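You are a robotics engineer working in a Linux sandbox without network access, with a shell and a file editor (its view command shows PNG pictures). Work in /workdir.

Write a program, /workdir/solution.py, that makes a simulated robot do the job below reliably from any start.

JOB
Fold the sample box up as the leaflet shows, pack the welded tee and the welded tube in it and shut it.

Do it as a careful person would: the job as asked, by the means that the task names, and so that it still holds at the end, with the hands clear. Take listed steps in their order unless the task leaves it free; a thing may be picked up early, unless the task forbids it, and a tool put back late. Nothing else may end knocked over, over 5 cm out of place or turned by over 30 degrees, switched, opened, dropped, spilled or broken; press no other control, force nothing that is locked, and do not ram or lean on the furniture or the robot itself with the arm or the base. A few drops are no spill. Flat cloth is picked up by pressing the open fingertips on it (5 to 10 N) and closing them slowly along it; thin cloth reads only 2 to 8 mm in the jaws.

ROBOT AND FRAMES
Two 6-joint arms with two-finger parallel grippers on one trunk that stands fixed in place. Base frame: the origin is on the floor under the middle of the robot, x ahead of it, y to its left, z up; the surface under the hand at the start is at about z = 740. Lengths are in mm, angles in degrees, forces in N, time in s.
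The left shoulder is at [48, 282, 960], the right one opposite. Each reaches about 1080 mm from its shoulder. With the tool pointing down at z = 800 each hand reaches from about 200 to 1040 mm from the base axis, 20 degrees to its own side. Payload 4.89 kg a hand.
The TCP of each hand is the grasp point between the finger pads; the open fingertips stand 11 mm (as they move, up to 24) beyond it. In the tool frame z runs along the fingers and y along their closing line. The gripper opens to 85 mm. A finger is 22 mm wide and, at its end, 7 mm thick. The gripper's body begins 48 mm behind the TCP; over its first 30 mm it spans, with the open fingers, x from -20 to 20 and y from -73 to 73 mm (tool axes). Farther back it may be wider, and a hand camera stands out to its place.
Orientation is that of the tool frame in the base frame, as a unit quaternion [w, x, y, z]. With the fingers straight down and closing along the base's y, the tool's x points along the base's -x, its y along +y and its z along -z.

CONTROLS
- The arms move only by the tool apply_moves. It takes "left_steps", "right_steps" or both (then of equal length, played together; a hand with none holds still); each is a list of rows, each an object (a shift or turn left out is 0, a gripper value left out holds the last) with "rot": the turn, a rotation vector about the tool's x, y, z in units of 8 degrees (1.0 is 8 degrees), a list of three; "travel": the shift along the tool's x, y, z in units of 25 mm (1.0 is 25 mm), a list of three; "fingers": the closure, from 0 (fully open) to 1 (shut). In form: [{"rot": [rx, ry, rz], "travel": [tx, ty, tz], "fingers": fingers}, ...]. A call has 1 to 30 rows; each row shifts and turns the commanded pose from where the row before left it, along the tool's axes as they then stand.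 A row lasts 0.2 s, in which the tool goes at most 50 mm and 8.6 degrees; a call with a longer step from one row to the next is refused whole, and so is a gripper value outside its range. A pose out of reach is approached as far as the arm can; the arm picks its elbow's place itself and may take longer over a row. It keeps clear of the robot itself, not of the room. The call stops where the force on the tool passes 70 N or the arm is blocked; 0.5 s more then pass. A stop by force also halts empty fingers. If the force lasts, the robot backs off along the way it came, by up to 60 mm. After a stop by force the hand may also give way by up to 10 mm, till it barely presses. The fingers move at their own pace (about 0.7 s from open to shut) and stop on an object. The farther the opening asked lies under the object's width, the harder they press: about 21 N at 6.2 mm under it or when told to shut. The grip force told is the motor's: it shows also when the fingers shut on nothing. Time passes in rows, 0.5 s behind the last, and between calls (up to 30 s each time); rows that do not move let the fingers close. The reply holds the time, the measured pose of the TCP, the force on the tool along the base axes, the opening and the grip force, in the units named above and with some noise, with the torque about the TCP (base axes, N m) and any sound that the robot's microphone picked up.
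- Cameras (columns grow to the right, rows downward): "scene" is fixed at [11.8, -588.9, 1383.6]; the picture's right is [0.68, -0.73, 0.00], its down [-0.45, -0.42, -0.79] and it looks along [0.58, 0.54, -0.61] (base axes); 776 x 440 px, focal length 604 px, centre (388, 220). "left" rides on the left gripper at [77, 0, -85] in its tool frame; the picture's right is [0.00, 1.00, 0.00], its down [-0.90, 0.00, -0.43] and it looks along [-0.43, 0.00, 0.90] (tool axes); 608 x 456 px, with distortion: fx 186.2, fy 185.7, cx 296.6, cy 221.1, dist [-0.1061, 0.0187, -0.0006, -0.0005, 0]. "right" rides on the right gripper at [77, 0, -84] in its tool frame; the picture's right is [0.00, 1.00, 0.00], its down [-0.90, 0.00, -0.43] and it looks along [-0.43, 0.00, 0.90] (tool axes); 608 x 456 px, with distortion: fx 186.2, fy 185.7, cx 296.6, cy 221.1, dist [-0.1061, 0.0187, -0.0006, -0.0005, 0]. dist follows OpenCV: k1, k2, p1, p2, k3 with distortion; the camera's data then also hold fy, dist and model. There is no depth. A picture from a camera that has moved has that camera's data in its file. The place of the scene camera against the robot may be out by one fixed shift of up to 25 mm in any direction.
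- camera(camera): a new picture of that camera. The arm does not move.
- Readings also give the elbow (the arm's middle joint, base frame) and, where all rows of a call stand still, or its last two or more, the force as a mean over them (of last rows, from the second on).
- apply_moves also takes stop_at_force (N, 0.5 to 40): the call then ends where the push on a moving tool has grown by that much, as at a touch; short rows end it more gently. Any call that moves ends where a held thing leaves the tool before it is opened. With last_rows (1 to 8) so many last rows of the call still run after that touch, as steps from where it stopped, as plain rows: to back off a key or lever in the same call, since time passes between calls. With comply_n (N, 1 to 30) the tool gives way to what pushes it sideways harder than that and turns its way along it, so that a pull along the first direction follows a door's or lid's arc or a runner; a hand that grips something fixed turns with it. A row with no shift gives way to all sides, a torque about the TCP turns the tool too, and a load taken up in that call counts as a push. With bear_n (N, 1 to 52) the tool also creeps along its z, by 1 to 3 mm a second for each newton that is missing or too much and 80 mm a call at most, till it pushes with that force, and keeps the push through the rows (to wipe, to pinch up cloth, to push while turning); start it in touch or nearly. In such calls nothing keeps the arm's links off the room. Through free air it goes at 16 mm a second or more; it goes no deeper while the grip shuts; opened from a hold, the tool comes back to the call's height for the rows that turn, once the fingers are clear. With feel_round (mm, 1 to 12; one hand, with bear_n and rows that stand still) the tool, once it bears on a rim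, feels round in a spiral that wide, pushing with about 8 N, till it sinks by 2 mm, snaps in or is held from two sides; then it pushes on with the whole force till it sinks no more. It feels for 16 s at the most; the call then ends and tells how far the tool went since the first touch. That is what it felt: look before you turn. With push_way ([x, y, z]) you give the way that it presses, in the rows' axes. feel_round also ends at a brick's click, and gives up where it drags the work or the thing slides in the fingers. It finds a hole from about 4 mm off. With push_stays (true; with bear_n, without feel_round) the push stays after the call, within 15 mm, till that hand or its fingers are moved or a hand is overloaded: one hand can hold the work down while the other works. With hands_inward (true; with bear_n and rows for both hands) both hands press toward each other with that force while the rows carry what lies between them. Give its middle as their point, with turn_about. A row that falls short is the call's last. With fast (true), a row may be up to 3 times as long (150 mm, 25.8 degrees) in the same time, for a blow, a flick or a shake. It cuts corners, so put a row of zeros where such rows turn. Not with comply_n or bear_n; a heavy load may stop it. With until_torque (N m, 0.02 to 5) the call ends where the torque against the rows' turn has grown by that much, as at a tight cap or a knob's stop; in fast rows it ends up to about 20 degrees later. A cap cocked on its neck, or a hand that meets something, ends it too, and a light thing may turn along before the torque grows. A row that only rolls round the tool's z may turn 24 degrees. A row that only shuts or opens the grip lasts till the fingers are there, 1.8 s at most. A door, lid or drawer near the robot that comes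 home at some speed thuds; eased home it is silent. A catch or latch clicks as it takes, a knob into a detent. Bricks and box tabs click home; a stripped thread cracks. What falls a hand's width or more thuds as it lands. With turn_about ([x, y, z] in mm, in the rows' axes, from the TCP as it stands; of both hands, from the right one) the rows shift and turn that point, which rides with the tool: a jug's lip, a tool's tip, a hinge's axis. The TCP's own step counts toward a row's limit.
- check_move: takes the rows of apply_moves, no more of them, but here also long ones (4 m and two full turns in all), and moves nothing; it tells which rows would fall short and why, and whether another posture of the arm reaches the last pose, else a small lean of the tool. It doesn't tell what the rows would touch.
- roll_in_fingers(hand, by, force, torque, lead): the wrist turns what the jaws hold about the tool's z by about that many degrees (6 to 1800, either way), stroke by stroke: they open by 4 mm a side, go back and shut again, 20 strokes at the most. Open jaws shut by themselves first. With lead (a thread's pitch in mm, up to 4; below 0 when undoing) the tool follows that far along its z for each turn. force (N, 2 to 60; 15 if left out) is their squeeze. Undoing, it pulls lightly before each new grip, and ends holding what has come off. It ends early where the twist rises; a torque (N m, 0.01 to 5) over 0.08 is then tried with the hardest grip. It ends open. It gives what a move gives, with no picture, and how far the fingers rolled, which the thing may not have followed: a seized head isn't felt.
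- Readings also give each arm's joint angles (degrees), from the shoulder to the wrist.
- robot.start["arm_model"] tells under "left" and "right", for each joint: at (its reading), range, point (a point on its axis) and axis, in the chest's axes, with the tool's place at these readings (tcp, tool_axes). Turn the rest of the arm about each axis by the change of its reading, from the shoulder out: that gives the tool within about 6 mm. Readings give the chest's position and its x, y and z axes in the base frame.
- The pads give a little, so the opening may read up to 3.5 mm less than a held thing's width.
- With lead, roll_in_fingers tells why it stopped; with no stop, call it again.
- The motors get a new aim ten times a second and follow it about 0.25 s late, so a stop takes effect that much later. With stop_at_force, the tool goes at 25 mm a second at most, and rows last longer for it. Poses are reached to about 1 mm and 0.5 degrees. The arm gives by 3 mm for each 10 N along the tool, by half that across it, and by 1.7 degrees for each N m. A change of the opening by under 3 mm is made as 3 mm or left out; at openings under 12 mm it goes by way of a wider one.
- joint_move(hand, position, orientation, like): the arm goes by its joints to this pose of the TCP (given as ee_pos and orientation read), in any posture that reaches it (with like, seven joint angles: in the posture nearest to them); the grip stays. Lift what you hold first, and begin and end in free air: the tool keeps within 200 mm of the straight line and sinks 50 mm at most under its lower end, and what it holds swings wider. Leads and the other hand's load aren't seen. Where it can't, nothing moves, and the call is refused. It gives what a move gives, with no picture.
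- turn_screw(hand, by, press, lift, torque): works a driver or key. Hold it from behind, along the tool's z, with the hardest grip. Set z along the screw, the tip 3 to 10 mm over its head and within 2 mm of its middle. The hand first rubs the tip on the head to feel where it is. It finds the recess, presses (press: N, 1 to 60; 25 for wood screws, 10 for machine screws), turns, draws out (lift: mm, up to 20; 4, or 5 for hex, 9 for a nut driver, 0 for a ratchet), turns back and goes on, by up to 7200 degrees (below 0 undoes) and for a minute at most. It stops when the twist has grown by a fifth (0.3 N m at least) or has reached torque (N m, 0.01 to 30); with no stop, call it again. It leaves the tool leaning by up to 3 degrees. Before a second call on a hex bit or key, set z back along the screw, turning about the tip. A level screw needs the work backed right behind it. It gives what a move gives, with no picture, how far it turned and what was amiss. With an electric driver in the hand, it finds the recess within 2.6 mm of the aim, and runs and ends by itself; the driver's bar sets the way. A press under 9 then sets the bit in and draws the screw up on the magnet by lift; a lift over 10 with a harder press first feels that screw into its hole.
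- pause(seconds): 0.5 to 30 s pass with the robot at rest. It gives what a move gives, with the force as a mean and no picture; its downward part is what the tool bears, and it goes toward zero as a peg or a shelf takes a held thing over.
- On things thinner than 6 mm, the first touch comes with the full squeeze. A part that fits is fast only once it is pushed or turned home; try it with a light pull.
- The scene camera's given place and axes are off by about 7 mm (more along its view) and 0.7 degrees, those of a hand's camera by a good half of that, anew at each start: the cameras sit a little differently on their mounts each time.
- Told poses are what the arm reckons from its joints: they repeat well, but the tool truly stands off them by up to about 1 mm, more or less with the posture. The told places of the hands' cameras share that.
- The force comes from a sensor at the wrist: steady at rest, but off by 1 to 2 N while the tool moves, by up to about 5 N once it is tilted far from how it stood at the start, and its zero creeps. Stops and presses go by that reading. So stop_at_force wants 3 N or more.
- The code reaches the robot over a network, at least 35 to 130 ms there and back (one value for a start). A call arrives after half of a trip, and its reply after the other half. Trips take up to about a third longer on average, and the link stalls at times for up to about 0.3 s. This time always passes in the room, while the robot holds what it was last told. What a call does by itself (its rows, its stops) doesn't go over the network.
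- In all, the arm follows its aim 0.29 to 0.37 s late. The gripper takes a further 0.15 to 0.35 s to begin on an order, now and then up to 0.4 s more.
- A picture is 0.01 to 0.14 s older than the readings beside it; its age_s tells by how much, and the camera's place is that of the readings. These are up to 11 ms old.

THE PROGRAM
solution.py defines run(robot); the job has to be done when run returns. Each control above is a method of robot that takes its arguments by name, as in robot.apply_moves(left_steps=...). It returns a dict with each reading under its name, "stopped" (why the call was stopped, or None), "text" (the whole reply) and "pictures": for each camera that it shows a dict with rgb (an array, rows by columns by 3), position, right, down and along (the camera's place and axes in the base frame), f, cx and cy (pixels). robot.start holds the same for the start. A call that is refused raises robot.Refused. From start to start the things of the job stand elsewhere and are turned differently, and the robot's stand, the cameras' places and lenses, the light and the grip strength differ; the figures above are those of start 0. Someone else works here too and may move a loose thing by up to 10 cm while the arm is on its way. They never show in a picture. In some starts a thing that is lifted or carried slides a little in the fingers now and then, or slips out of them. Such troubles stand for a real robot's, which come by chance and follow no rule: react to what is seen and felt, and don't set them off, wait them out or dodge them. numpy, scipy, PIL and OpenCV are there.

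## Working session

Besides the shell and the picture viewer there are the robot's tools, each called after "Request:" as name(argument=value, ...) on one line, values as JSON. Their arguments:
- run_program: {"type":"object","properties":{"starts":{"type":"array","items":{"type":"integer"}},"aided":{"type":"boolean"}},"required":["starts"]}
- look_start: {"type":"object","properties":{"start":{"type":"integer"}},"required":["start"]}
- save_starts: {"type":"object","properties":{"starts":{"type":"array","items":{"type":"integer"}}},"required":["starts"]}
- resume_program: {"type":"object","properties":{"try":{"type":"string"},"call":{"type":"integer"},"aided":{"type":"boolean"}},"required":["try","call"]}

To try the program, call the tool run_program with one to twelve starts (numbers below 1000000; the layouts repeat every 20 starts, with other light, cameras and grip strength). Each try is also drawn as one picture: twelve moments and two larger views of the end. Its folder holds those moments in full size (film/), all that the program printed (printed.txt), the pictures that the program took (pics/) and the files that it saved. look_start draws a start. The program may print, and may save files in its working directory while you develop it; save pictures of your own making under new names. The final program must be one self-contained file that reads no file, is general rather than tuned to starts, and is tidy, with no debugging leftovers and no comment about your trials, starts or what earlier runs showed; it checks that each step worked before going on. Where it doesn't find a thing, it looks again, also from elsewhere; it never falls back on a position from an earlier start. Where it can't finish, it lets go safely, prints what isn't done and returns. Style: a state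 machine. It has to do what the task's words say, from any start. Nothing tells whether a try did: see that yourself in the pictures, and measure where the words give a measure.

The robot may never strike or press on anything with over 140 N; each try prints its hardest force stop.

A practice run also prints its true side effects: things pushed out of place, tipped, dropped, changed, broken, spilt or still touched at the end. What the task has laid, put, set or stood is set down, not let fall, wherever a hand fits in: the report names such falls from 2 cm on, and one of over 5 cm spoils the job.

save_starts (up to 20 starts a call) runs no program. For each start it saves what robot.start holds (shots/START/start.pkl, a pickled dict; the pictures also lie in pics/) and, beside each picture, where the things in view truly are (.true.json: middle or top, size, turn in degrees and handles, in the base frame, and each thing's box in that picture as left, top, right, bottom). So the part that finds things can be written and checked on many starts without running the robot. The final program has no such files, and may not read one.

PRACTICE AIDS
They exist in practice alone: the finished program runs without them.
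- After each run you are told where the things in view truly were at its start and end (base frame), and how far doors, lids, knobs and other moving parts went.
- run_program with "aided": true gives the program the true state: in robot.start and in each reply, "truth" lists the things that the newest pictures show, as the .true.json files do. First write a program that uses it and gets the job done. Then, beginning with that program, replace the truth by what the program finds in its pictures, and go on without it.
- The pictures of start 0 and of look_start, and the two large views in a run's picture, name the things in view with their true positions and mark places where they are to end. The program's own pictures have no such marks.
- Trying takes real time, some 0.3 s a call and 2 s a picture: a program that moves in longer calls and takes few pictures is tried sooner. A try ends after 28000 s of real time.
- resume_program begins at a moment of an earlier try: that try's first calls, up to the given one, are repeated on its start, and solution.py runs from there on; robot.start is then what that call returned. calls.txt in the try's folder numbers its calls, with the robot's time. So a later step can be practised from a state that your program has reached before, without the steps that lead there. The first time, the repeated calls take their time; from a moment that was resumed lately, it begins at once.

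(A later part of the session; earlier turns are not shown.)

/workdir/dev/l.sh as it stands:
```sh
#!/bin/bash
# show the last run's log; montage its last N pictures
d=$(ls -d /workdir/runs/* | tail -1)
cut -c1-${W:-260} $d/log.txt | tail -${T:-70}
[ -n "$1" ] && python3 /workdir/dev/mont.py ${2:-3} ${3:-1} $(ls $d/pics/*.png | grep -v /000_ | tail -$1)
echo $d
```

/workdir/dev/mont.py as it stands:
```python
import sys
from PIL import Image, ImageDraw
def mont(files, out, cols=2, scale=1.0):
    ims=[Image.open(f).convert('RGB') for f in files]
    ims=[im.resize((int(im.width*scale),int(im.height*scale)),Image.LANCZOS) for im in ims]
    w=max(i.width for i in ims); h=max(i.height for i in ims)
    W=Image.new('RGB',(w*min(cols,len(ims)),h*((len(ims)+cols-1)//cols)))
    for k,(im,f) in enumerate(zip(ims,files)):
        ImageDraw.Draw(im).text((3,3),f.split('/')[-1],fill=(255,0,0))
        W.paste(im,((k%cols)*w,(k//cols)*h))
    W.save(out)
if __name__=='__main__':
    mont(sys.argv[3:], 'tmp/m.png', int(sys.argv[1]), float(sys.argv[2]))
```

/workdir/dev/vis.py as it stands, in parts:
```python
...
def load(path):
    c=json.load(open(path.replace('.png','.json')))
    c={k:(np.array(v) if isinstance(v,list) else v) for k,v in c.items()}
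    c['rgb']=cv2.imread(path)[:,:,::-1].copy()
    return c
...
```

```bash
cd /workdir && W=200 dev/l.sh 4 2 1
```

```text
start FW=90 in=102 lbe=83 LS=90 rbe=83 RS=90 @495,71,741/0/0 top=77 tee@471,-298,750/55/0 tube@393,436,750/-96/0
#1 298s r tip 0 -77 57 F 0 0 0 w0 oF -2 -1 39 |  
#2 300s r tip 0 -75 52 F -4 -0 20 w0 oF -2 -1 38 | in=91 top=88 ['heard: click, click']
#3 pause | 
#4 312s r tip 0 -77 62 F -0 0 -0 w0 oF -2 -1 39 |  
#5 314s r tip -0 -77 101 F -0 -0 -1 w0 oF -2 -1 38 |  
#6 315s r tip -0 -77 110 F -0 -0 -1 w0 oF -2 -1 39 |  
#7 316s l tip -3 12 10 F -0 -0 0 w58 oF -0 -0 -0 |  ['stopped in row 4 (left hand): the held thing left the tool; ']
#12 cam left | lfe=90
#13 330s l tip -1 337 9 F -0 0 -0 w0 oF -2 2 39 |  
#14 331s l tip 0 336 7 F 0 0 -0 w0 oF -2 2 39 |  
#15 333s l tip 0 330 -0 F -1 4 4 w0 oF -2 2 39 |  
#16 334s l tip 1 329 -0 F -1 9 2 w0 oF -2 2 38 |  
#17 340s l tip 1 325 39 F -1 10 0 w0 oF -2 -1 39 | BW=3 lid=7 flap=3 @495,70,741/0/0 
#18 346s l tip 1 245 159 F -0 0 -0 w0 oF -2 -0 38 | BW=1 lid=-1 flap=1 
#19 347s l tip 1 268 159 F -0 -0 -0 w0 oF -2 -0 38 |  
#20 350s l tip -1 342 26 F 0 -0 1 w60 oF -2 -0 38 |  
#21 351s l tip -0 343 27 F 0 -1 0 w60 oF -2 -1 38 |  
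#22 354s l tip 0 273 29 F -1 3 5 w60 oF -2 -1 38 |  
#23 358s l tip 1 249 131 F -0 -0 0 w60 oF -1 -1 39 |  
#24 361s l tip 1 170 211 F 0 -0 0 w60 oF -2 -1 39 |  
#25 364s l tip 1 61 240 F -0 -1 0 w60 oF -2 -1 39 |  
#26 366s l tip 1 31 238 F 0 -0 0 w60 oF -1 -0 39 |  
#27 367s l tip 2 3 230 F -0 -1 0 w60 oF -2 -0 38 |  
#28 369s l tip 2 -24 218 F -0 -1 1 w60 oF -2 -0 39 |  
#29 pause | @496,70,741/0/0
#31 389s l tip 1 144 224 F 0 -1 1 w60 oF -1 -0 39 |  
#32 393s l tip 1 258 115 F -0 -1 0 w60 oF -2 -0 39 |  
#33 395s l tip 0 339 264 F 0 -1 0 w60 oF -1 0 39 |  
#34 397s r tip -0 29 9 F 2 0 1 w68 oF -0 -0 0 |  ['stopped in row 4 (right hand): the held thing left the tool;']
#35 398s r tip -0 30 99 F 1 1 0 w68 oF -0 -0 0 |  
/workdir/runs/027_start1
```

```bash
cd /workdir; ls dev runs; cat dev/core.py
```

```text
dev:
arm.py
base.py
core.py
dbg.py
e1.py
e10.py
e11.py
e12.py
e13.py
e14.py
e15.py
e16.py
e17.py
e2.py
e3.py
e4.py
e5.py
e6.py
e7.py
e8.py
e9.py
l.sh
mk.sh
mont.py
vis.py
x.py

runs:
002_start0
003_start1
004_start1
005_start1
006_start1
007_start1
008_start1
009_start1
010_start1
011_start1
012_start1
013_start1
014_start1
015_start1
016_start1
017_start1
018_start1
019_start1
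020_start1
021_start1
022_start1
023_start1
024_start1
025_start1
026_start1
027_start1
import numpy as np
import cv2
from scipy.spatial.transform import Rotation

TABLE = 740.0
UP = np.array([0.0, 0.0, 1.0])


def unit(v):
    v = np.asarray(v, float)
    return v / np.linalg.norm(v)


def turn(axis, degrees):
    return Rotation.from_rotvec(unit(axis) * np.radians(degrees)).as_matrix()


def rotvec(R):
    return np.degrees(Rotation.from_matrix(R).as_rotvec())


def sind(a):
    return np.sin(np.radians(a))


def cosd(a):
    return np.cos(np.radians(a))


def finger_reach(width):
    """How far the fingertips stand beyond the TCP at this opening."""
    return np.sqrt(57.15 ** 2 - (width / 2 - 4.9) ** 2) - 32.9


class Trouble(Exception):
    """A step did not work."""


class Rig:
    """The robot's link, with the latest readings."""

    def __init__(self, robot):
        self.robot = robot
        self.reading = robot.start
        self.hands = {name: Hand(self, name) for name in ('left', 'right')}

    def play(self, rows, **options):
        """Runs rows ({hand: rows}) together; tells why they were stopped, if they were."""
        count = max(len(r) for r in rows.values())
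        parts = -(-count // 30)
        size = -(-count // parts)
        for i in range(0, count, size):
            steps = {h.name + '_steps': (r + [{}] * (count - len(r)))[i:i + size] for h, r in rows.items()}
            self.reading = self.robot.apply_moves(**steps, **options)
            if self.reading['stopped']:
                break
        return self.reading['stopped']

    def picture(self, camera):
        return self.robot.camera(camera=camera)['pictures'][camera]


class Hand:
    """One arm; keeps the pose that it was last told to take."""

    def __init__(self, rig, name):
        self.rig, self.name = rig, name
        self.p, self.R = self.pose()
        self.width = 85.0

    def read(self, what):
        return np.array(self.rig.reading[self.name + '_' + what], float)

    def pose(self):
        return self.read('ee_pos'), Rotation.from_quat(np.roll(self.read('orientation'), -1)).as_matrix()

    def force(self):
        return self.read('wrist_force')

    def rows(self, poses, step, width=None, spin=7.0):
        rows = []
        for p, R in poses:
            shift, twist = p - self.p, rotvec(self.R.T @ R)
            n = int(max(1, np.ceil(np.linalg.norm(shift) / step), np.ceil(np.linalg.norm(twist) / spin)))
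            for i in range(n):
                axes = self.R @ Rotation.from_rotvec(np.radians(twist) * i / n).as_matrix()
                rows.append({'travel': (axes.T @ shift / n / 25).tolist(), 'rot': (twist / n / 8).tolist()})
            self.p, self.R = np.array(p, float), R
        if width is not None:
            self.width = width
            rows[0]['fingers'] = float(np.clip(1 - width / 85, 0, 1))
        return rows

    def move(self, *poses, step=8.0, width=None, rest=0, **options):
        """Goes through the poses; may touch things."""
        stopped = self.rig.play({self: self.rows(poses or [(self.p, self.R)], step, width) + [{}] * rest}, **options)
        if stopped or 'bear_n' in options:
            self.p = self.pose()[0]
        return stopped

    def fly(self, *poses, step=35.0, width=None):
        """Goes through free air, and makes up for what the arm is off at the end."""
        for _ in range(3):
            stopped = self.move(*poses, step=step, width=width)
            p, R = self.pose()
            if not stopped and np.linalg.norm(p - self.p) < 1.5 and np.linalg.norm(rotvec(R.T @ self.R)) < 0.7:
                return
            self.p, self.R = p, R
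            if stopped:
                break
            poses, width = poses[-1:], None
        raise Trouble('the %s arm did not get where it should (%s)' % (self.name, stopped))

    def bear(self, force, way, *poses, step=8.0):
        """Pushes along a way of the base frame with a force, through the poses and after them."""
        return self.move(*poses, step=step, rest=0 if poses else 3, bear_n=force, push_stays=True,
                         push_way=(self.R.T @ unit(way)).tolist())
```

```bash
cd /workdir; cat dev/x.py; cat dev/dbg.py; cat dev/e13.py; cat dev/e16.py; cat dev/e17.py; cat dev/mk.sh dev/l.sh
```

```text
class Box:
    def __init__(self, C, yaw):
        self.set(C, yaw)
    def set(self, C, yaw):
        self.C = np.array([C[0], C[1], TABLE]); self.A = turn(UP, yaw); self.yaw = yaw
    def at(self, *p): return self.C + self.A @ np.array(p, float)
    def way(self, *v): return self.A @ np.array(v, float)
    def tool(self, cam, lean=(0, 0)):
        """Fingers down, camera toward the bearing `cam` (degrees from X), the wrist leaning by (toward X, toward Y) degrees."""
        x = np.array([cosd(cam), sind(cam), 0]); R = np.column_stack([x, np.cross(-UP, x), -UP])
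        a = np.hypot(*lean)
        if a: R = turn([-lean[1], lean[0], 0], a) @ R
        return self.A @ R
    def pose(self, R, p, w=0, off=(0, 0, 0)):
        return self.at(*p) - R @ (np.array(off, float) + [0, 0, finger_reach(w)]), R

def truebox(box):
    t = D.T['sample box']; box.set(t['centre'], t['yaw'])

def hold(h, box, x, y, side, force=40, lean=30, w=68):
    R = box.tool(90 * side, (0, side * lean))
    P = lambda z: box.pose(R, (x, y, z), w, (11, 0, 0))
    h.fly(P(110), P(8), width=w)
    h.bear(force, -UP)
def unhold(h):
    h.move((h.p + [0, 0, 20], h.R), step=5)
    h.p = h.pose()[0]
    h.fly((h.p + [0, 0, 90], h.R))

def scoop(h, box, hinge, out, length, R, top=40, force=17):
    """hinge: point (x, y) of the crease, out: unit (x, y) from it toward the edge."""
    o = np.array([out[0], out[1], 0.]); H = np.array([hinge[0], hinge[1], 0.])
    P = lambda r, z: box.pose(R, H + o * (r + 6.5) + UP * z)
    h.fly(P(length + 6, 100), P(length + 6, 8), width=0)
    h.move(P(length + 6, -0.7), P(length - 1, -0.7), step=3)
    way = -box.way(*o)
    h.bear(force, way)
    A = lambda z: box.way(*(o * np.sqrt(length ** 2 - z ** 2) + UP * z))
    p = h.p; zs = np.r_[0.8:6:0.8, 6:16:1.5, 16:40:2.5, 40:300:5]
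    h.bear(force, way, *[(p + A(z) - A(0), R) for z in zs[zs <= length * sind(top)]])
    h.move((h.p - way * 25, R), step=5)
    h.p = h.pose()[0]

def overbend(h, box, hinge, out, length, R, top, r=None, wait=0):
    o = np.array([out[0], out[1], 0.]); H = np.array([hinge[0], hinge[1], 0.]); r = r or length - 9
    def arc(a):
        if a < 90:
            return box.pose(R, H + o * (length * cosd(a) + 9) + UP * max(1.5 + r * sind(a) - 8, 1.5))
        return box.pose(R, H + o * (r * cosd(a) + 1.5 * sind(a) + 6.5) + UP * (1.5 + r * sind(a) - 1.5 * cosd(a)))
    h.fly(box.pose(R, H + o * (length + 14) + UP * 20), box.pose(R, H + o * (length + 14) + UP * 2))
    h.move(*[arc(a) for a in np.arange(15, 131, 5)])
    h.move(*[arc(a) for a in np.arange(135, top + 1, 5)], rest=1)
    if wait: h.rig.robot.pause(seconds=wait)
    h.move(*[arc(a) for a in np.arange(top, 99, -5)])
    h.fly((h.p + box.way(*o) * 25, R), (h.p + box.way(*o) * 25 + UP * 60, R), step=10)

def ear(h, box, sx, sy, top=155, w=45):
    R = box.tool(90 * sy)
    def P(a, z=None, out=0):
        u = np.array([-sx * sind(a), sy * cosd(a), 0]); n = np.array([-sx * cosd(a), -sy * sind(a), 0])
        z = np.interp(a, [70, 120], [6.5, 18]) if z is None else z
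        r = np.interp(a, [20, 70], [42, 34])
        c = np.array([91.5 * sx + out * sx, 78.3 * sy, z]) + r * u - (1.5 + 3.5 * abs(n[0]) + 11 * abs(n[1])) * n
        return box.pose(R, c - [sx * (w / 2 + 3.5), 0, 0], w)
    h.fly(P(-55, 80, 4), P(-55, None, 4), width=w)
    h.move(*[P(a) for a in range(-50, 41, 10)], step=5)
    h.move(*[P(a) for a in range(50, top + 1, 5)], step=6, rest=2)
    h.move(*[P(a) for a in range(top, 69, -10)], step=6)
    h.fly(P(70, 80))

def jaws(box, cam, p, lean, w, side=0):
    """p: a point of the fingertips, `side` mm toward +Y of their middle."""
    R = box.tool(cam, (0, -lean)); s = np.sign(R[:, 1] @ box.way(0, 1, 0))
    return box.pose(R, p, w, (0, s * side, 0))
d = lambda t: np.array([0, -cosd(t), sind(t)])
def raise_front(h, box, cam=180):
    def P(phi, w):
        theta = 50 + phi * 40 / 90
        p = np.array([0, -81.5, 1.5]) + 49.1 * d(phi) + 6.7 * d((phi + theta) / 2) + (22 - phi / 22) * d(theta)
        return jaws(box, cam, p, 90 - theta, w)
    s = P(0, 40)
    h.fly((s[0] + box.way(0, -35, 60), s[1]), (s[0] + box.way(0, -35, 0), s[1]), width=40)
    h.move(s, step=6)
    h.move(P(0, 0), width=0, rest=5)
    for a0 in (5, 35, 65):
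        h.move(*[P(a, 0) for a in range(a0, a0 + 26, 5)], step=5)
    h.rig.robot.pause(seconds=5)
    h.move(P(90, 25), width=25, rest=3)
    h.move(P(50, 25), step=8)
    h.fly((h.p - h.R[:, 2] * 50, h.R))
def crease(h, box, cam=180, top=110):
    H1 = np.array([0, -81.5, 50.6])
    def P(b):
        lift = 1.5 + 6.5 * abs(sind(b - 70))
        return jaws(box, cam, H1 + 6.7 * d(90 + b / 2) + 26 * d(90 + b) + lift * d(b), 20, 0)
    s = P(0)
    h.fly((h.p + box.way(0, -30, 0), h.R), (s[0] + box.way(0, -75, 0), s[1]), width=0)
    h.move(s, step=8)
    for b0 in range(10, top, 40):
        h.move(*[P(b) for b in range(b0, min(b0 + 30, top) + 1, 10)], step=3)
    h.rig.robot.pause(seconds=10)
    h.rig.picture(h.name)
    h.move(*[P(b) for b in range(top, 49, -10)], step=4)
    h.move((h.p + box.way(0, -75, 0), h.R), step=8)
def roll(h, box, w=34, cam=180):
    P = lambda y, z, lean, w=w: jaws(box, cam, (0, y, z), lean, w, -w / 2)
    h.fly(P(-165, 42, 45), width=w)
    for y in (-115, -100, -83.5):
        h.move(P(y, 42, 45), step=5)
    for z, lean in ((42, 30), (40, 15), (34, 0), (24, 0)):
        h.move(P(-83.5, z, lean), step=3)
    h.rig.picture(h.name)
    for v in (26, 18, 0):
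        h.move(P(-83.5, 24, 0, max(v, 9)), step=3)
        h.move(width=v, rest=3)
    h.rig.robot.pause(seconds=3)
    h.rig.picture(h.name)
    h.move(width=30, rest=4)
    h.fly((h.p + UP * 90, h.R))

def seat(h, box, cam=180):
    P = lambda z: jaws(box, cam, (0, -76, z), 0, 0)
    h.fly(P(100), P(57), width=0)
    h.bear(20, -UP)
    h.rig.robot.pause(seconds=10)
    h.move(P(70), step=4)
    h.fly(P(110))
b = lambda t: np.array([0, cosd(t), sind(t)])
def back(h, box, cam=180, w=60):
    H = np.array([0, 81.5, 1.5])
    P = lambda p: jaws(box, cam, p, -45, w, w / 2)
    start = H + [0, 242.5 - 30, 4.5]
    h.fly(P(start + [0, 70, 80]), P(start + [0, 70, 0]), width=w)
    h.move(P(start), step=8)
    for a0 in (5, 35, 65):
        h.move(*[P(H + 218 * b(a)) for a in range(a0, a0 + 26, 5)], step=12)
    H2 = H + 49.2 * UP
    for a in (100, 110, 120):
        h.move(P(H2 + 169 * b(a)), step=8)
    h.rig.robot.pause(seconds=15)
    h.rig.picture(h.name)
    h.move(*[P(H2 + 169 * b(a)) for a in (110, 100, 90)], *[P(H + 218 * b(a)) for a in range(85, 24, -5)], step=14)
    h.fly((h.p + box.way(0, 80, 0), h.R), (h.p + box.way(0, 80, 150), h.R))


# ---------------------------------------------------------------- development aids
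import os, time, pickle, json
LOG = open('log.txt', 'w')
def log(*a):
    print(*a, file=LOG); LOG.flush()
SHORT = {'left side': 'LS', 'right side': 'RS', 'front wall': 'FW', 'back wall': 'BW', 'wall top': 'top', 'inner wall': 'in', 'lid': 'lid', 'lid flap': 'flap',
         'left lid wing': 'LW', 'right lid wing': 'RW', 'left front ear': 'lfe', 'right front ear': 'rfe', 'left back ear': 'lbe', 'right back ear': 'rbe'}
class D:
    n = 0; T = {}; quiet = False; frame = None; shown = {}; off = {}
def fmt(v): return ' '.join('%.0f' % x for x in v)
def truth_line(r):
    T = {t['name'].replace('sample box ', ''): t for t in r.get('truth') or []}
    D.T.update(T)
    out = []
    for n, t in sorted(T.items()):
        if n in SHORT and abs(t['now'] - D.shown.get(n, 0)) > 1.5:
            out.append('%s=%.0f' % (SHORT[n], t['now'])); D.shown[n] = t['now']
        elif n in ('sample box', 'welded tee', 'welded tube'):
            v = '%s@%d,%d,%d/%d/%d' % ({'sample box': ''}.get(n, n[7:]), *t['centre'], t['yaw'], t['tilt'])
            if D.shown.get(n) != v: out.append(v); D.shown[n] = v
    return ' '.join(out)
class Spy:
    def __init__(self, robot):
        self._r = robot; self.start = robot.start; self.Refused = robot.Refused
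        log('start', truth_line(robot.start))
    def __getattr__(self, name):
        f = getattr(self._r, name)
        def call(**kw):
            r = f(**kw); D.n += 1
            keep = dict(D.shown); s = truth_line(r)
            if name == 'apply_moves':
                extra = [l[:60] for l in r['text'].split('\n') if not l.startswith(('left', 'right', 't:', 'chest', 'hardest', 'stops so'))]
                h = 'left' if 'left_steps' in kw else 'right'; o = 'left' if h == 'right' else 'right'
                p = np.array(r[h + '_ee_pos']); R = Rotation.from_quat(np.roll(r[h + '_orientation'], -1)).as_matrix()
                p = p + R @ [0, 0, finger_reach(r[h + '_gripper_width'])]
                F, G = np.array(r[h + '_wrist_force']), np.array(r[o + '_wrist_force'])
                if D.frame is not None:
                    C, A = D.frame(); p = A.T @ (p - C); F = A.T @ F; G = A.T @ G
                if not D.quiet or extra:
                    log('#%d %.0fs %s tip %s F %s w%.0f oF %s | %s %s' % (D.n, r['t'], h[0], fmt(p), fmt(F), r[h + '_gripper_width'], fmt(G), s, extra or ''))
                else: D.shown = keep
            elif name == 'camera':
                if s: log('#%d cam %s | %s' % (D.n, kw['camera'], s))
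            elif name != 'check_move':
                log('#%d %s | %s' % (D.n, name, s))
            return r
        return call
def run(robot):
    rig = Rig(Spy(robot)); B, F = rig.hands['left'], rig.hands['right']
    box = Box((0, 0), 0); truebox(box); D.frame = lambda: (box.C, box.A)
    R = box.tool(90)
    D.quiet = True
    for s in (-1, 1):
        hold(F, box, -13 * s, -35, -1)
        truebox(box)
        scoop(B, box, (91.5 * s, 10), (s, 0), 49.5, R)
        truebox(box); D.quiet = False
        overbend(B, box, (91.5 * s, 20), (s, 0), 49.5, R, 165, wait=15)
        D.quiet = True
        unhold(F)
    hold(F, box, 0, -5, -1, 20)
    truebox(box); D.quiet = False
    ear(B, box, 1, 1)
    D.quiet = True
    ear(B, box, -1, 1)
    unhold(F)
    F.fly(box.pose(box.tool(-90), (0, -200, 150)))
    hold(B, box, 0, 25, 1)
    truebox(box)
    ear(F, box, 1, -1)
    ear(F, box, -1, -1)
    F.fly(box.pose(box.tool(180), (0, -200, 150)))
    rig.picture('right')
    scoop(F, box, (0, -134), (0, -1), 51, box.tool(180), top=46)
    D.quiet = False
    truebox(box)
    raise_front(F, box)
    roll(F, box)
    unhold(B)
    rig.picture('right')
def run(robot):
    rig = Rig(Spy(robot)); B, h = rig.hands['left'], rig.hands['right']
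    box = Box((0, 0), 0); truebox(box); D.frame = lambda: (box.C, box.A)
    P = lambda y, z, lean, w: jaws(box, 180, (0, y, z), lean, w, -w / 2)
    h.move(P(-83.5, 16, 0, 26), step=3)
    h.move(P(-83.5, 9, 0, 26), step=3)
    h.move(P(-83.5, 9, 0, 20), step=3)
    h.move(width=0, rest=3)
    h.move(P(-83.5, 9, 0, 12), step=1)
    h.move(rest=3)
    h.move(P(-83.5, 12, 0, 10), step=1)
    h.move(rest=3)
    h.rig.picture(h.name)
    h.move(width=30, rest=4)
    h.fly((h.p + UP * 90, h.R))
    rig.picture('right')
def run(robot):
    rig = Rig(Spy(robot)); B, F = rig.hands['left'], rig.hands['right']
    box = Box((0, 0), 0); truebox(box); D.frame = lambda: (box.C, box.A)
    seat(F, box)
    D.quiet = True
    unhold(B)
    B.fly(box.pose(box.tool(180), (0, 300, 150)))
    hold(F, box, 0, 20, -1)
    rig.picture('left'); truebox(box)
    D.quiet = False
    scoop(B, box, (0, 81.5), (0, 1), 242.5, box.tool(180), top=42, force=12)
    back(B, box)
    unhold(F)
    rig.picture('left'); rig.picture('right')
cd /workdir; cat dev/core.py dev/dbg.py dev/x.py dev/$1.py > solution.py; python3 -m py_compile solution.py
#!/bin/bash
# show the last run's log; montage its last N pictures
d=$(ls -d /workdir/runs/* | tail -1)
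cut -c1-${W:-260} $d/log.txt | tail -${T:-70}
[ -n "$1" ] && python3 /workdir/dev/mont.py ${2:-3} ${3:-1} $(ls $d/pics/*.png | grep -v /000_ | tail -$1)
echo $d
```

```bash
cd /workdir; dev/l.sh 6 3 1; ls runs/027_start1 runs/027_start1/pics runs/027_start1/film; cat dev/vis.py; cat dev/mont.py
```

```text
start FW=90 in=102 lbe=83 LS=90 rbe=83 RS=90 @495,71,741/0/0 top=77 tee@471,-298,750/55/0 tube@393,436,750/-96/0
#1 298s r tip 0 -77 57 F 0 0 0 w0 oF -2 -1 39 |  
#2 300s r tip 0 -75 52 F -4 -0 20 w0 oF -2 -1 38 | in=91 top=88 ['heard: click, click']
#3 pause | 
#4 312s r tip 0 -77 62 F -0 0 -0 w0 oF -2 -1 39 |  
#5 314s r tip -0 -77 101 F -0 -0 -1 w0 oF -2 -1 38 |  
#6 315s r tip -0 -77 110 F -0 -0 -1 w0 oF -2 -1 39 |  
#7 316s l tip -3 12 10 F -0 -0 0 w58 oF -0 -0 -0 |  ['stopped in row 4 (left hand): the held thing left the tool; ']
#12 cam left | lfe=90
#13 330s l tip -1 337 9 F -0 0 -0 w0 oF -2 2 39 |  
#14 331s l tip 0 336 7 F 0 0 -0 w0 oF -2 2 39 |  
#15 333s l tip 0 330 -0 F -1 4 4 w0 oF -2 2 39 |  
#16 334s l tip 1 329 -0 F -1 9 2 w0 oF -2 2 38 |  
#17 340s l tip 1 325 39 F -1 10 0 w0 oF -2 -1 39 | BW=3 lid=7 flap=3 @495,70,741/0/0 
#18 346s l tip 1 245 159 F -0 0 -0 w0 oF -2 -0 38 | BW=1 lid=-1 flap=1 
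#19 347s l tip 1 268 159 F -0 -0 -0 w0 oF -2 -0 38 |  
#20 350s l tip -1 342 26 F 0 -0 1 w60 oF -2 -0 38 |  
#21 351s l tip -0 343 27 F 0 -1 0 w60 oF -2 -1 38 |  
#22 354s l tip 0 273 29 F -1 3 5 w60 oF -2 -1 38 |  
#23 358s l tip 1 249 131 F -0 -0 0 w60 oF -1 -1 39 |  
#24 361s l tip 1 170 211 F 0 -0 0 w60 oF -2 -1 39 |  
#25 364s l tip 1 61 240 F -0 -1 0 w60 oF -2 -1 39 |  
#26 366s l tip 1 31 238 F 0 -0 0 w60 oF -1 -0 39 |  
#27 367s l tip 2 3 230 F -0 -1 0 w60 oF -2 -0 38 |  
#28 369s l tip 2 -24 218 F -0 -1 1 w60 oF -2 -0 39 |  
#29 pause | @496,70,741/0/0
#31 389s l tip 1 144 224 F 0 -1 1 w60 oF -1 -0 39 |  
#32 393s l tip 1 258 115 F -0 -1 0 w60 oF -2 -0 39 |  
#33 395s l tip 0 339 264 F 0 -1 0 w60 oF -1 0 39 |  
#34 397s r tip -0 29 9 F 2 0 1 w68 oF -0 -0 0 |  ['stopped in row 4 (right hand): the held thing left the tool;']
#35 398s r tip -0 30 99 F 1 1 0 w68 oF -0 -0 0 |  
/workdir/runs/027_start1
runs/027_start1:
calls.txt
film
film.png
log.txt
pics
printed.txt
solution.py

runs/027_start1/film:
00_278s.png
01_296s.png
02_296s.png
03_312s.png
04_330s.png
05_330s.png
06_347s.png
07_347s.png
08_366s.png
09_389s.png
10_389s.png
11_399s.png

runs/027_start1/pics:
141_right.json
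141_right.png
154_left.json
154_left.png
175_left.json
175_left.png
182_left.json
182_left.png
183_right.json
183_right.png
import numpy as np, cv2, json
def load(path):
    c=json.load(open(path.replace('.png','.json')))
    c={k:(np.array(v) if isinstance(v,list) else v) for k,v in c.items()}
    c['rgb']=cv2.imread(path)[:,:,::-1].copy()
    return c
def project(c,P):
    d=np.asarray(P,float)-c['position']
    z=d@c['along']; zz=np.maximum(z,1e-3)
    x=d@c['right']/zz; y=d@c['down']/zz
    r2=x*x+y*y
    if 'dist' in c:
        k1,k2,p1,p2,k3=c['dist']
        g=1+k1*r2+k2*r2*r2+k3*r2**3
        x,y=x*g+2*p1*x*y+p2*(r2+2*x*x), y*g+p1*(r2+2*y*y)+2*p2*x*y
    uv=np.stack([c['f']*x+c['cx'],c.get('fy',c['f'])*y+c['cy']],-1)
    uv[(z<1)|(r2>6)]=-1e4
    return uv
def ortho(c,C,yaw,xr,yr,s,z=742.5):
    xs=np.arange(xr[0],xr[1],1/s); ys=np.arange(yr[0],yr[1],1/s)
    Y,X=np.meshgrid(ys,xs)
    a=np.radians(yaw)
    P=np.stack([C[0]+X*np.cos(a)-Y*np.sin(a),C[1]+X*np.sin(a)+Y*np.cos(a),X*0+z],-1)
    uv=project(c,P).astype(np.float32)
    return cv2.remap(c['rgb'],uv[...,0],uv[...,1],cv2.INTER_CUBIC)
def grid(im,xr,yr,s,step=20):
    im=im.copy(); ov=im.copy()
    for x in range(int(np.ceil(xr[0]/step))*step,xr[1],step):
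        cv2.line(ov,(0,int((x-xr[0])*s)),(im.shape[1],int((x-xr[0])*s)),(0,0,255),1)
        cv2.putText(im,str(x),(0,int((x-xr[0])*s)),0,0.4,(255,0,0))
    for y in range(int(np.ceil(yr[0]/step))*step,yr[1],step):
        cv2.line(ov,(int((y-yr[0])*s),0),(int((y-yr[0])*s),im.shape[0]),(0,0,255),1)
        cv2.putText(im,str(y),(int((y-yr[0])*s),12),0,0.4,(255,0,0))
    return cv2.addWeighted(im,0.75,ov,0.25,0)
def save(n,im): cv2.imwrite(n,im[:,:,::-1])
import sys
from PIL import Image, ImageDraw
def mont(files, out, cols=2, scale=1.0):
    ims=[Image.open(f).convert('RGB') for f in files]
    ims=[im.resize((int(im.width*scale),int(im.height*scale)),Image.LANCZOS) for im in ims]
    w=max(i.width for i in ims); h=max(i.height for i in ims)
    W=Image.new('RGB',(w*min(cols,len(ims)),h*((len(ims)+cols-1)//cols)))
    for k,(im,f) in enumerate(zip(ims,files)):
        ImageDraw.Draw(im).text((3,3),f.split('/')[-1],fill=(255,0,0))
        W.paste(im,((k%cols)*w,(k//cols)*h))
    W.save(out)
if __name__=='__main__':
    mont(sys.argv[3:], 'tmp/m.png', int(sys.argv[1]), float(sys.argv[2]))
```

View /workdir/start0/pics/000_scene.png

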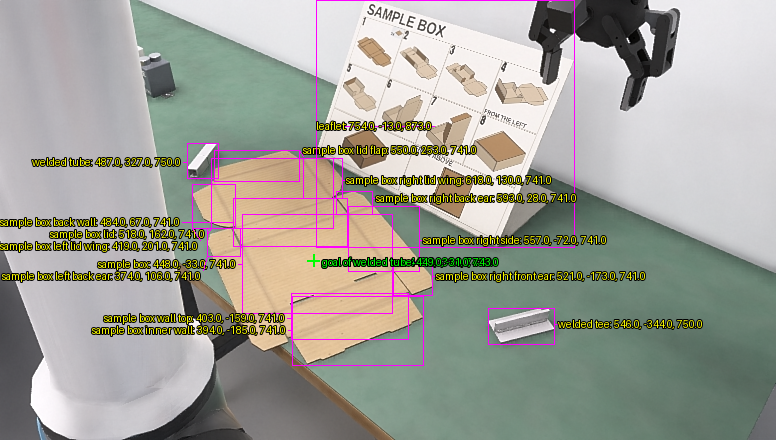

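```bash
cd /workdir; ls runs/002_start0/pics | head -50; ls tmp; python3 dev/mont.py 2 1 runs/027_start1/pics/141_right.png runs/027_start1/pics/154_left.png runs/027_start1/pics/182_left.png runs/027_start1/film/11_399s.png
```

```text
000_left.json
000_left.png
000_right.json
000_right.png
000_scene.json
000_scene.png
002_right.json
002_right.png
004_right.json
004_right.png
007_right.json
007_right.png
009_right.json
009_right.png
013_left.json
013_left.png
015_left.json
015_left.png
016_scene.json
016_scene.png
all0.png
all1.png
leaf.png
log.txt
m.png
s.png
t.py
```

View /workdir/tmp/m.png

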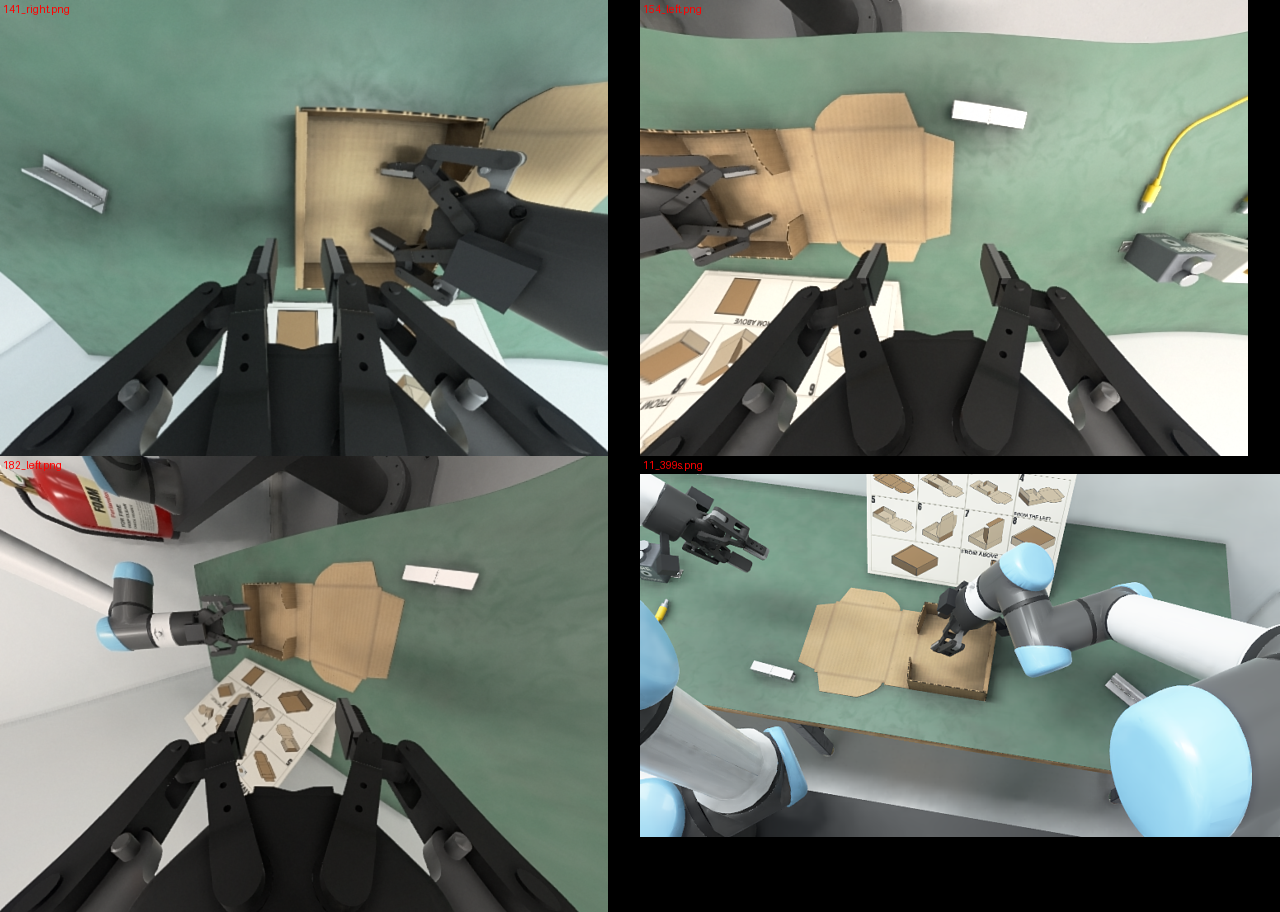

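View /workdir/tmp/leaf.png

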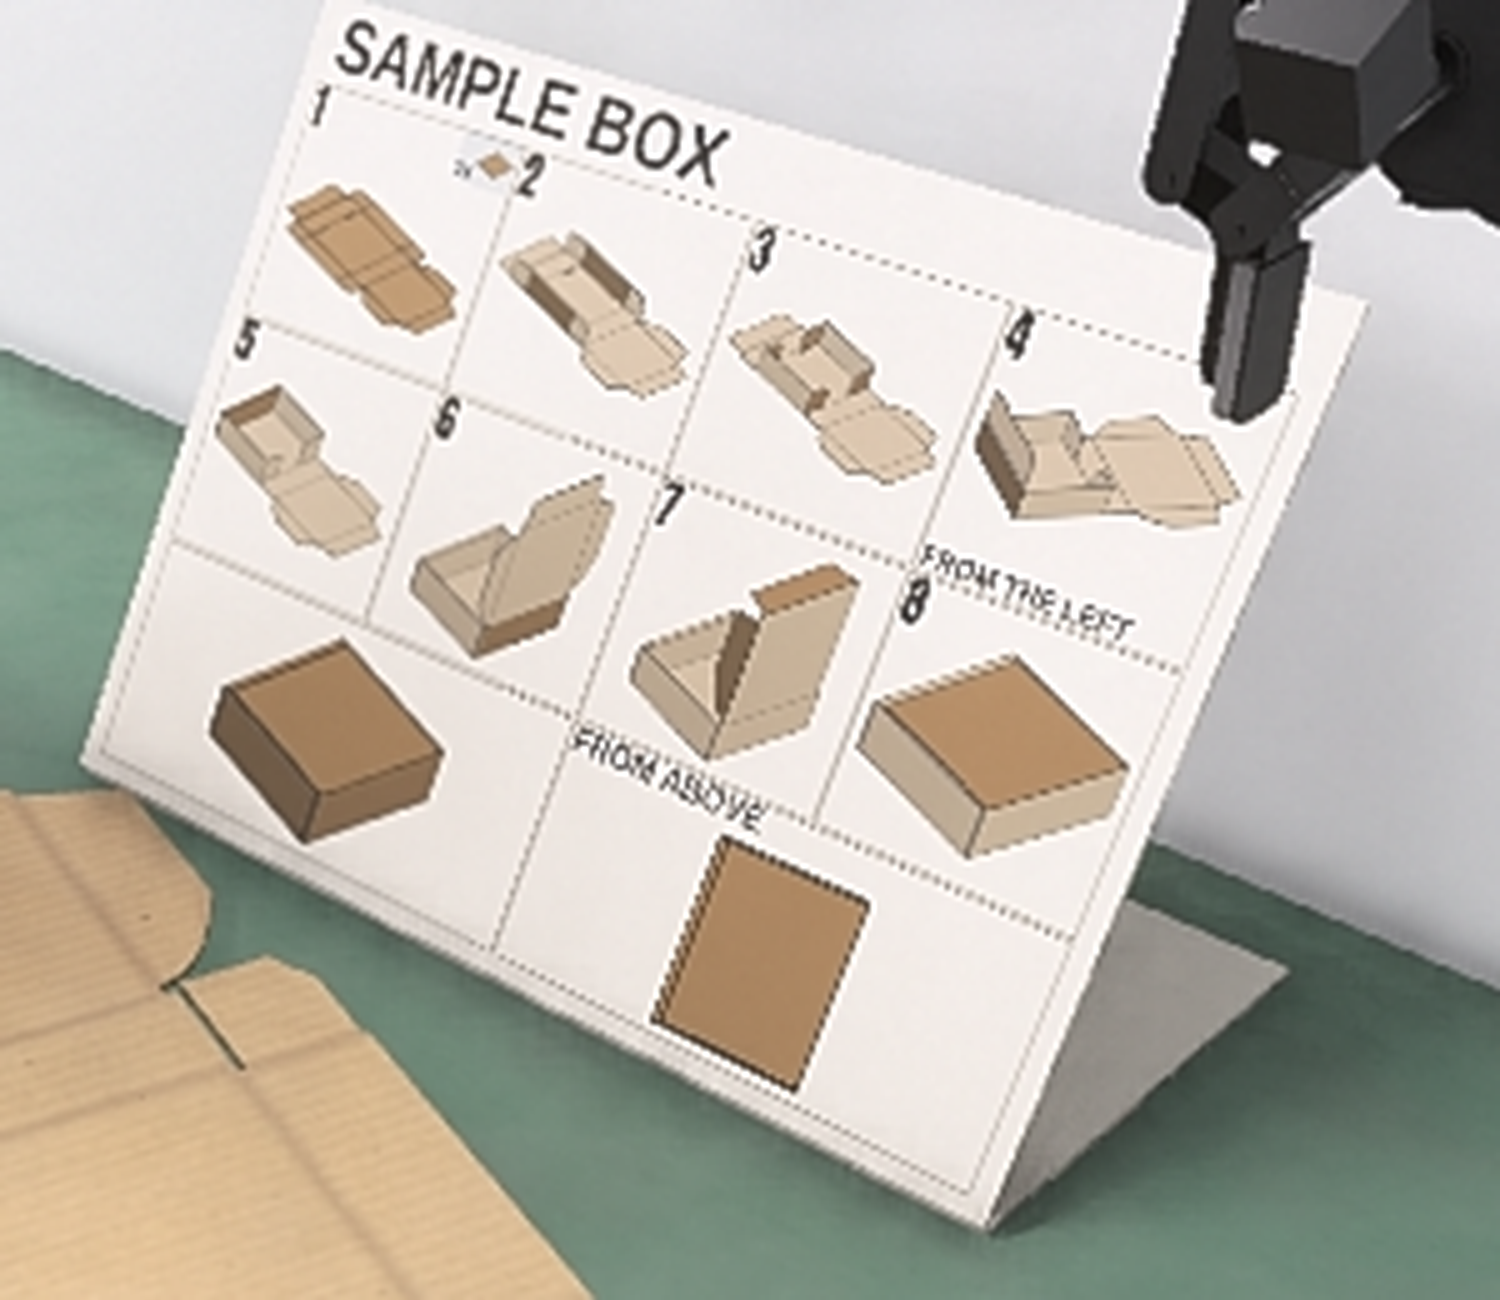

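```bash
cd /workdir; python3 - <<'E'
import json
t=json.load(open('shots/1/pics/000_scene.true.json'))
for x in (t if isinstance(t,list) else t.get('things',t)): print(x)
E
cat runs/027_start1/printed.txt | head -20
```

```text
{'name': 'sample box', 'centre': [491.0, 70.0, 741.0], 'size': [183.0, 163.0, 3.0], 'yaw': 0.0, 'tilt': 0, 'foot_top_z': [740.0, 743.0], 'box': [324, 171, 432, 278]}
{'name': 'welded tee', 'centre': [471.0, -298.0, 750.0], 'size': [80.0, 40.0, 21.0], 'yaw': 55.0, 'tilt': 0, 'foot_top_z': [740.0, 761.0], 'box': [563, 241, 615, 288]}
{'name': 'sample box inside', 'top': [491.0, 72.0, 743.0], 'size': [156.0, 126.0], 'yaw': 0.0}
{'name': 'welded tube', 'centre': [393.0, 436.0, 750.0], 'size': [90.0, 20.0, 20.0], 'yaw': -96.0, 'tilt': 0, 'foot_top_z': [740.0, 760.0], 'box': [134, 226, 190, 253]}
{'name': 'sample box lid flap', 'centre': [489.0, 374.0, 741.0], 'handles': [[489.0, 387.0, 741.0]], 'moves': 'turns', 'axis': [1.0, 0.01, 0.0], 'pivot': [489.0, 354.0, 741.0], 'now': 0.0, 'shut_open': [90.0, 0.0], 'box': [191, 160, 236, 241]}
{'name': 'sample box inner wall', 'centre': [492.0, -91.0, 741.0], 'handles': [[492.0, -107.0, 741.0]], 'moves': 'turns', 'axis': [-1.0, -0.01, 0.0], 'pivot': [492.0, -67.0, 741.0], 'now': 0.0, 'shut_open': [90.0, 0.0], 'box': [451, 189, 489, 283]}
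{'name': 'sample box wall top', 'centre': [492.0, -64.0, 741.0], 'moves': 'turns', 'axis': [-1.0, -0.01, 0.0], 'pivot': [492.0, -60.0, 741.0], 'now': -0.0, 'shut_open': [90.0, 0.0], 'box': [448, 189, 462, 281]}
{'name': 'sample box right front ear', 'centre': [608.0, -36.0, 741.0], 'handles': [[603.0, -59.0, 741.0]], 'moves': 'turns', 'axis': [-1.0, -0.01, 0.0], 'pivot': [608.0, -7.0, 741.0], 'now': -0.0, 'shut_open': [90.0, 0.0], 'box': [430, 161, 465, 187]}
{'name': 'sample box front wall', 'centre': [492.0, -36.0, 741.0], 'moves': 'turns', 'axis': [-1.0, -0.01, 0.0], 'pivot': [491.0, -11.0, 741.0], 'now': -0.0, 'shut_open': [90.0, 0.0], 'box': [418, 183, 459, 283]}
{'name': 'sample box right lid wing', 'centre': [596.0, 281.0, 741.0], 'handles': [[610.0, 293.0, 741.0]], 'moves': 'turns', 'axis': [0.01, -1.0, 0.0], 'pivot': [577.0, 278.0, 741.0], 'now': 0.0, 'shut_open': [90.0, 0.0], 'box': [241, 141, 314, 169]}
{'name': 'sample box lid', 'centre': [490.0, 278.0, 741.0], 'moves': 'turns', 'axis': [1.0, 0.01, 0.0], 'pivot': [490.0, 201.0, 741.0], 'now': 0.0, 'shut_open': [90.0, 0.0], 'box': [210, 158, 317, 257]}
{'name': 'leaflet', 'centre': [762.0, 90.0, 873.0], 'size': [420.0, 193.0, 265.0], 'yaw': -91.0, 'tilt': 0, 'foot_top_z': [740.0, 1005.0], 'box': [275, 0, 513, 155]}
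{'name': 'sample box right side', 'centre': [607.0, 71.0, 741.0], 'moves': 'turns', 'axis': [0.01, -1.0, 0.0], 'pivot': [582.0, 71.0, 741.0], 'now': 0.0, 'shut_open': [90.0, 0.0], 'box': [345, 149, 434, 183]}
{'name': 'sample box left front ear', 'centre': [376.0, -38.0, 741.0], 'handles': [[386.0, -60.0, 741.0]], 'moves': 'turns', 'axis': [-1.0, -0.01, 0.0], 'pivot': [375.0, -9.0, 741.0], 'now': -0.0, 'shut_open': [90.0, 0.0], 'box': [413, 279, 451, 307]}
{'name': 'sample box left lid wing', 'centre': [384.0, 280.0, 741.0], 'handles': [[370.0, 291.0, 741.0]], 'moves': 'turns', 'axis': [-0.01, 1.0, 0.0], 'pivot': [403.0, 277.0, 741.0], 'now': 0.0, 'shut_open': [90.0, 0.0], 'box': [214, 244, 293, 274]}
{'name': 'sample box right back ear', 'centre': [606.0, 177.0, 741.0], 'handles': [[602.0, 198.0, 741.0]], 'moves': 'turns', 'axis': [1.0, 0.01, 0.0], 'pivot': [607.0, 149.0, 741.0], 'now': 0.0, 'shut_open': [90.0, 0.0], 'box': [316, 147, 350, 170]}
```

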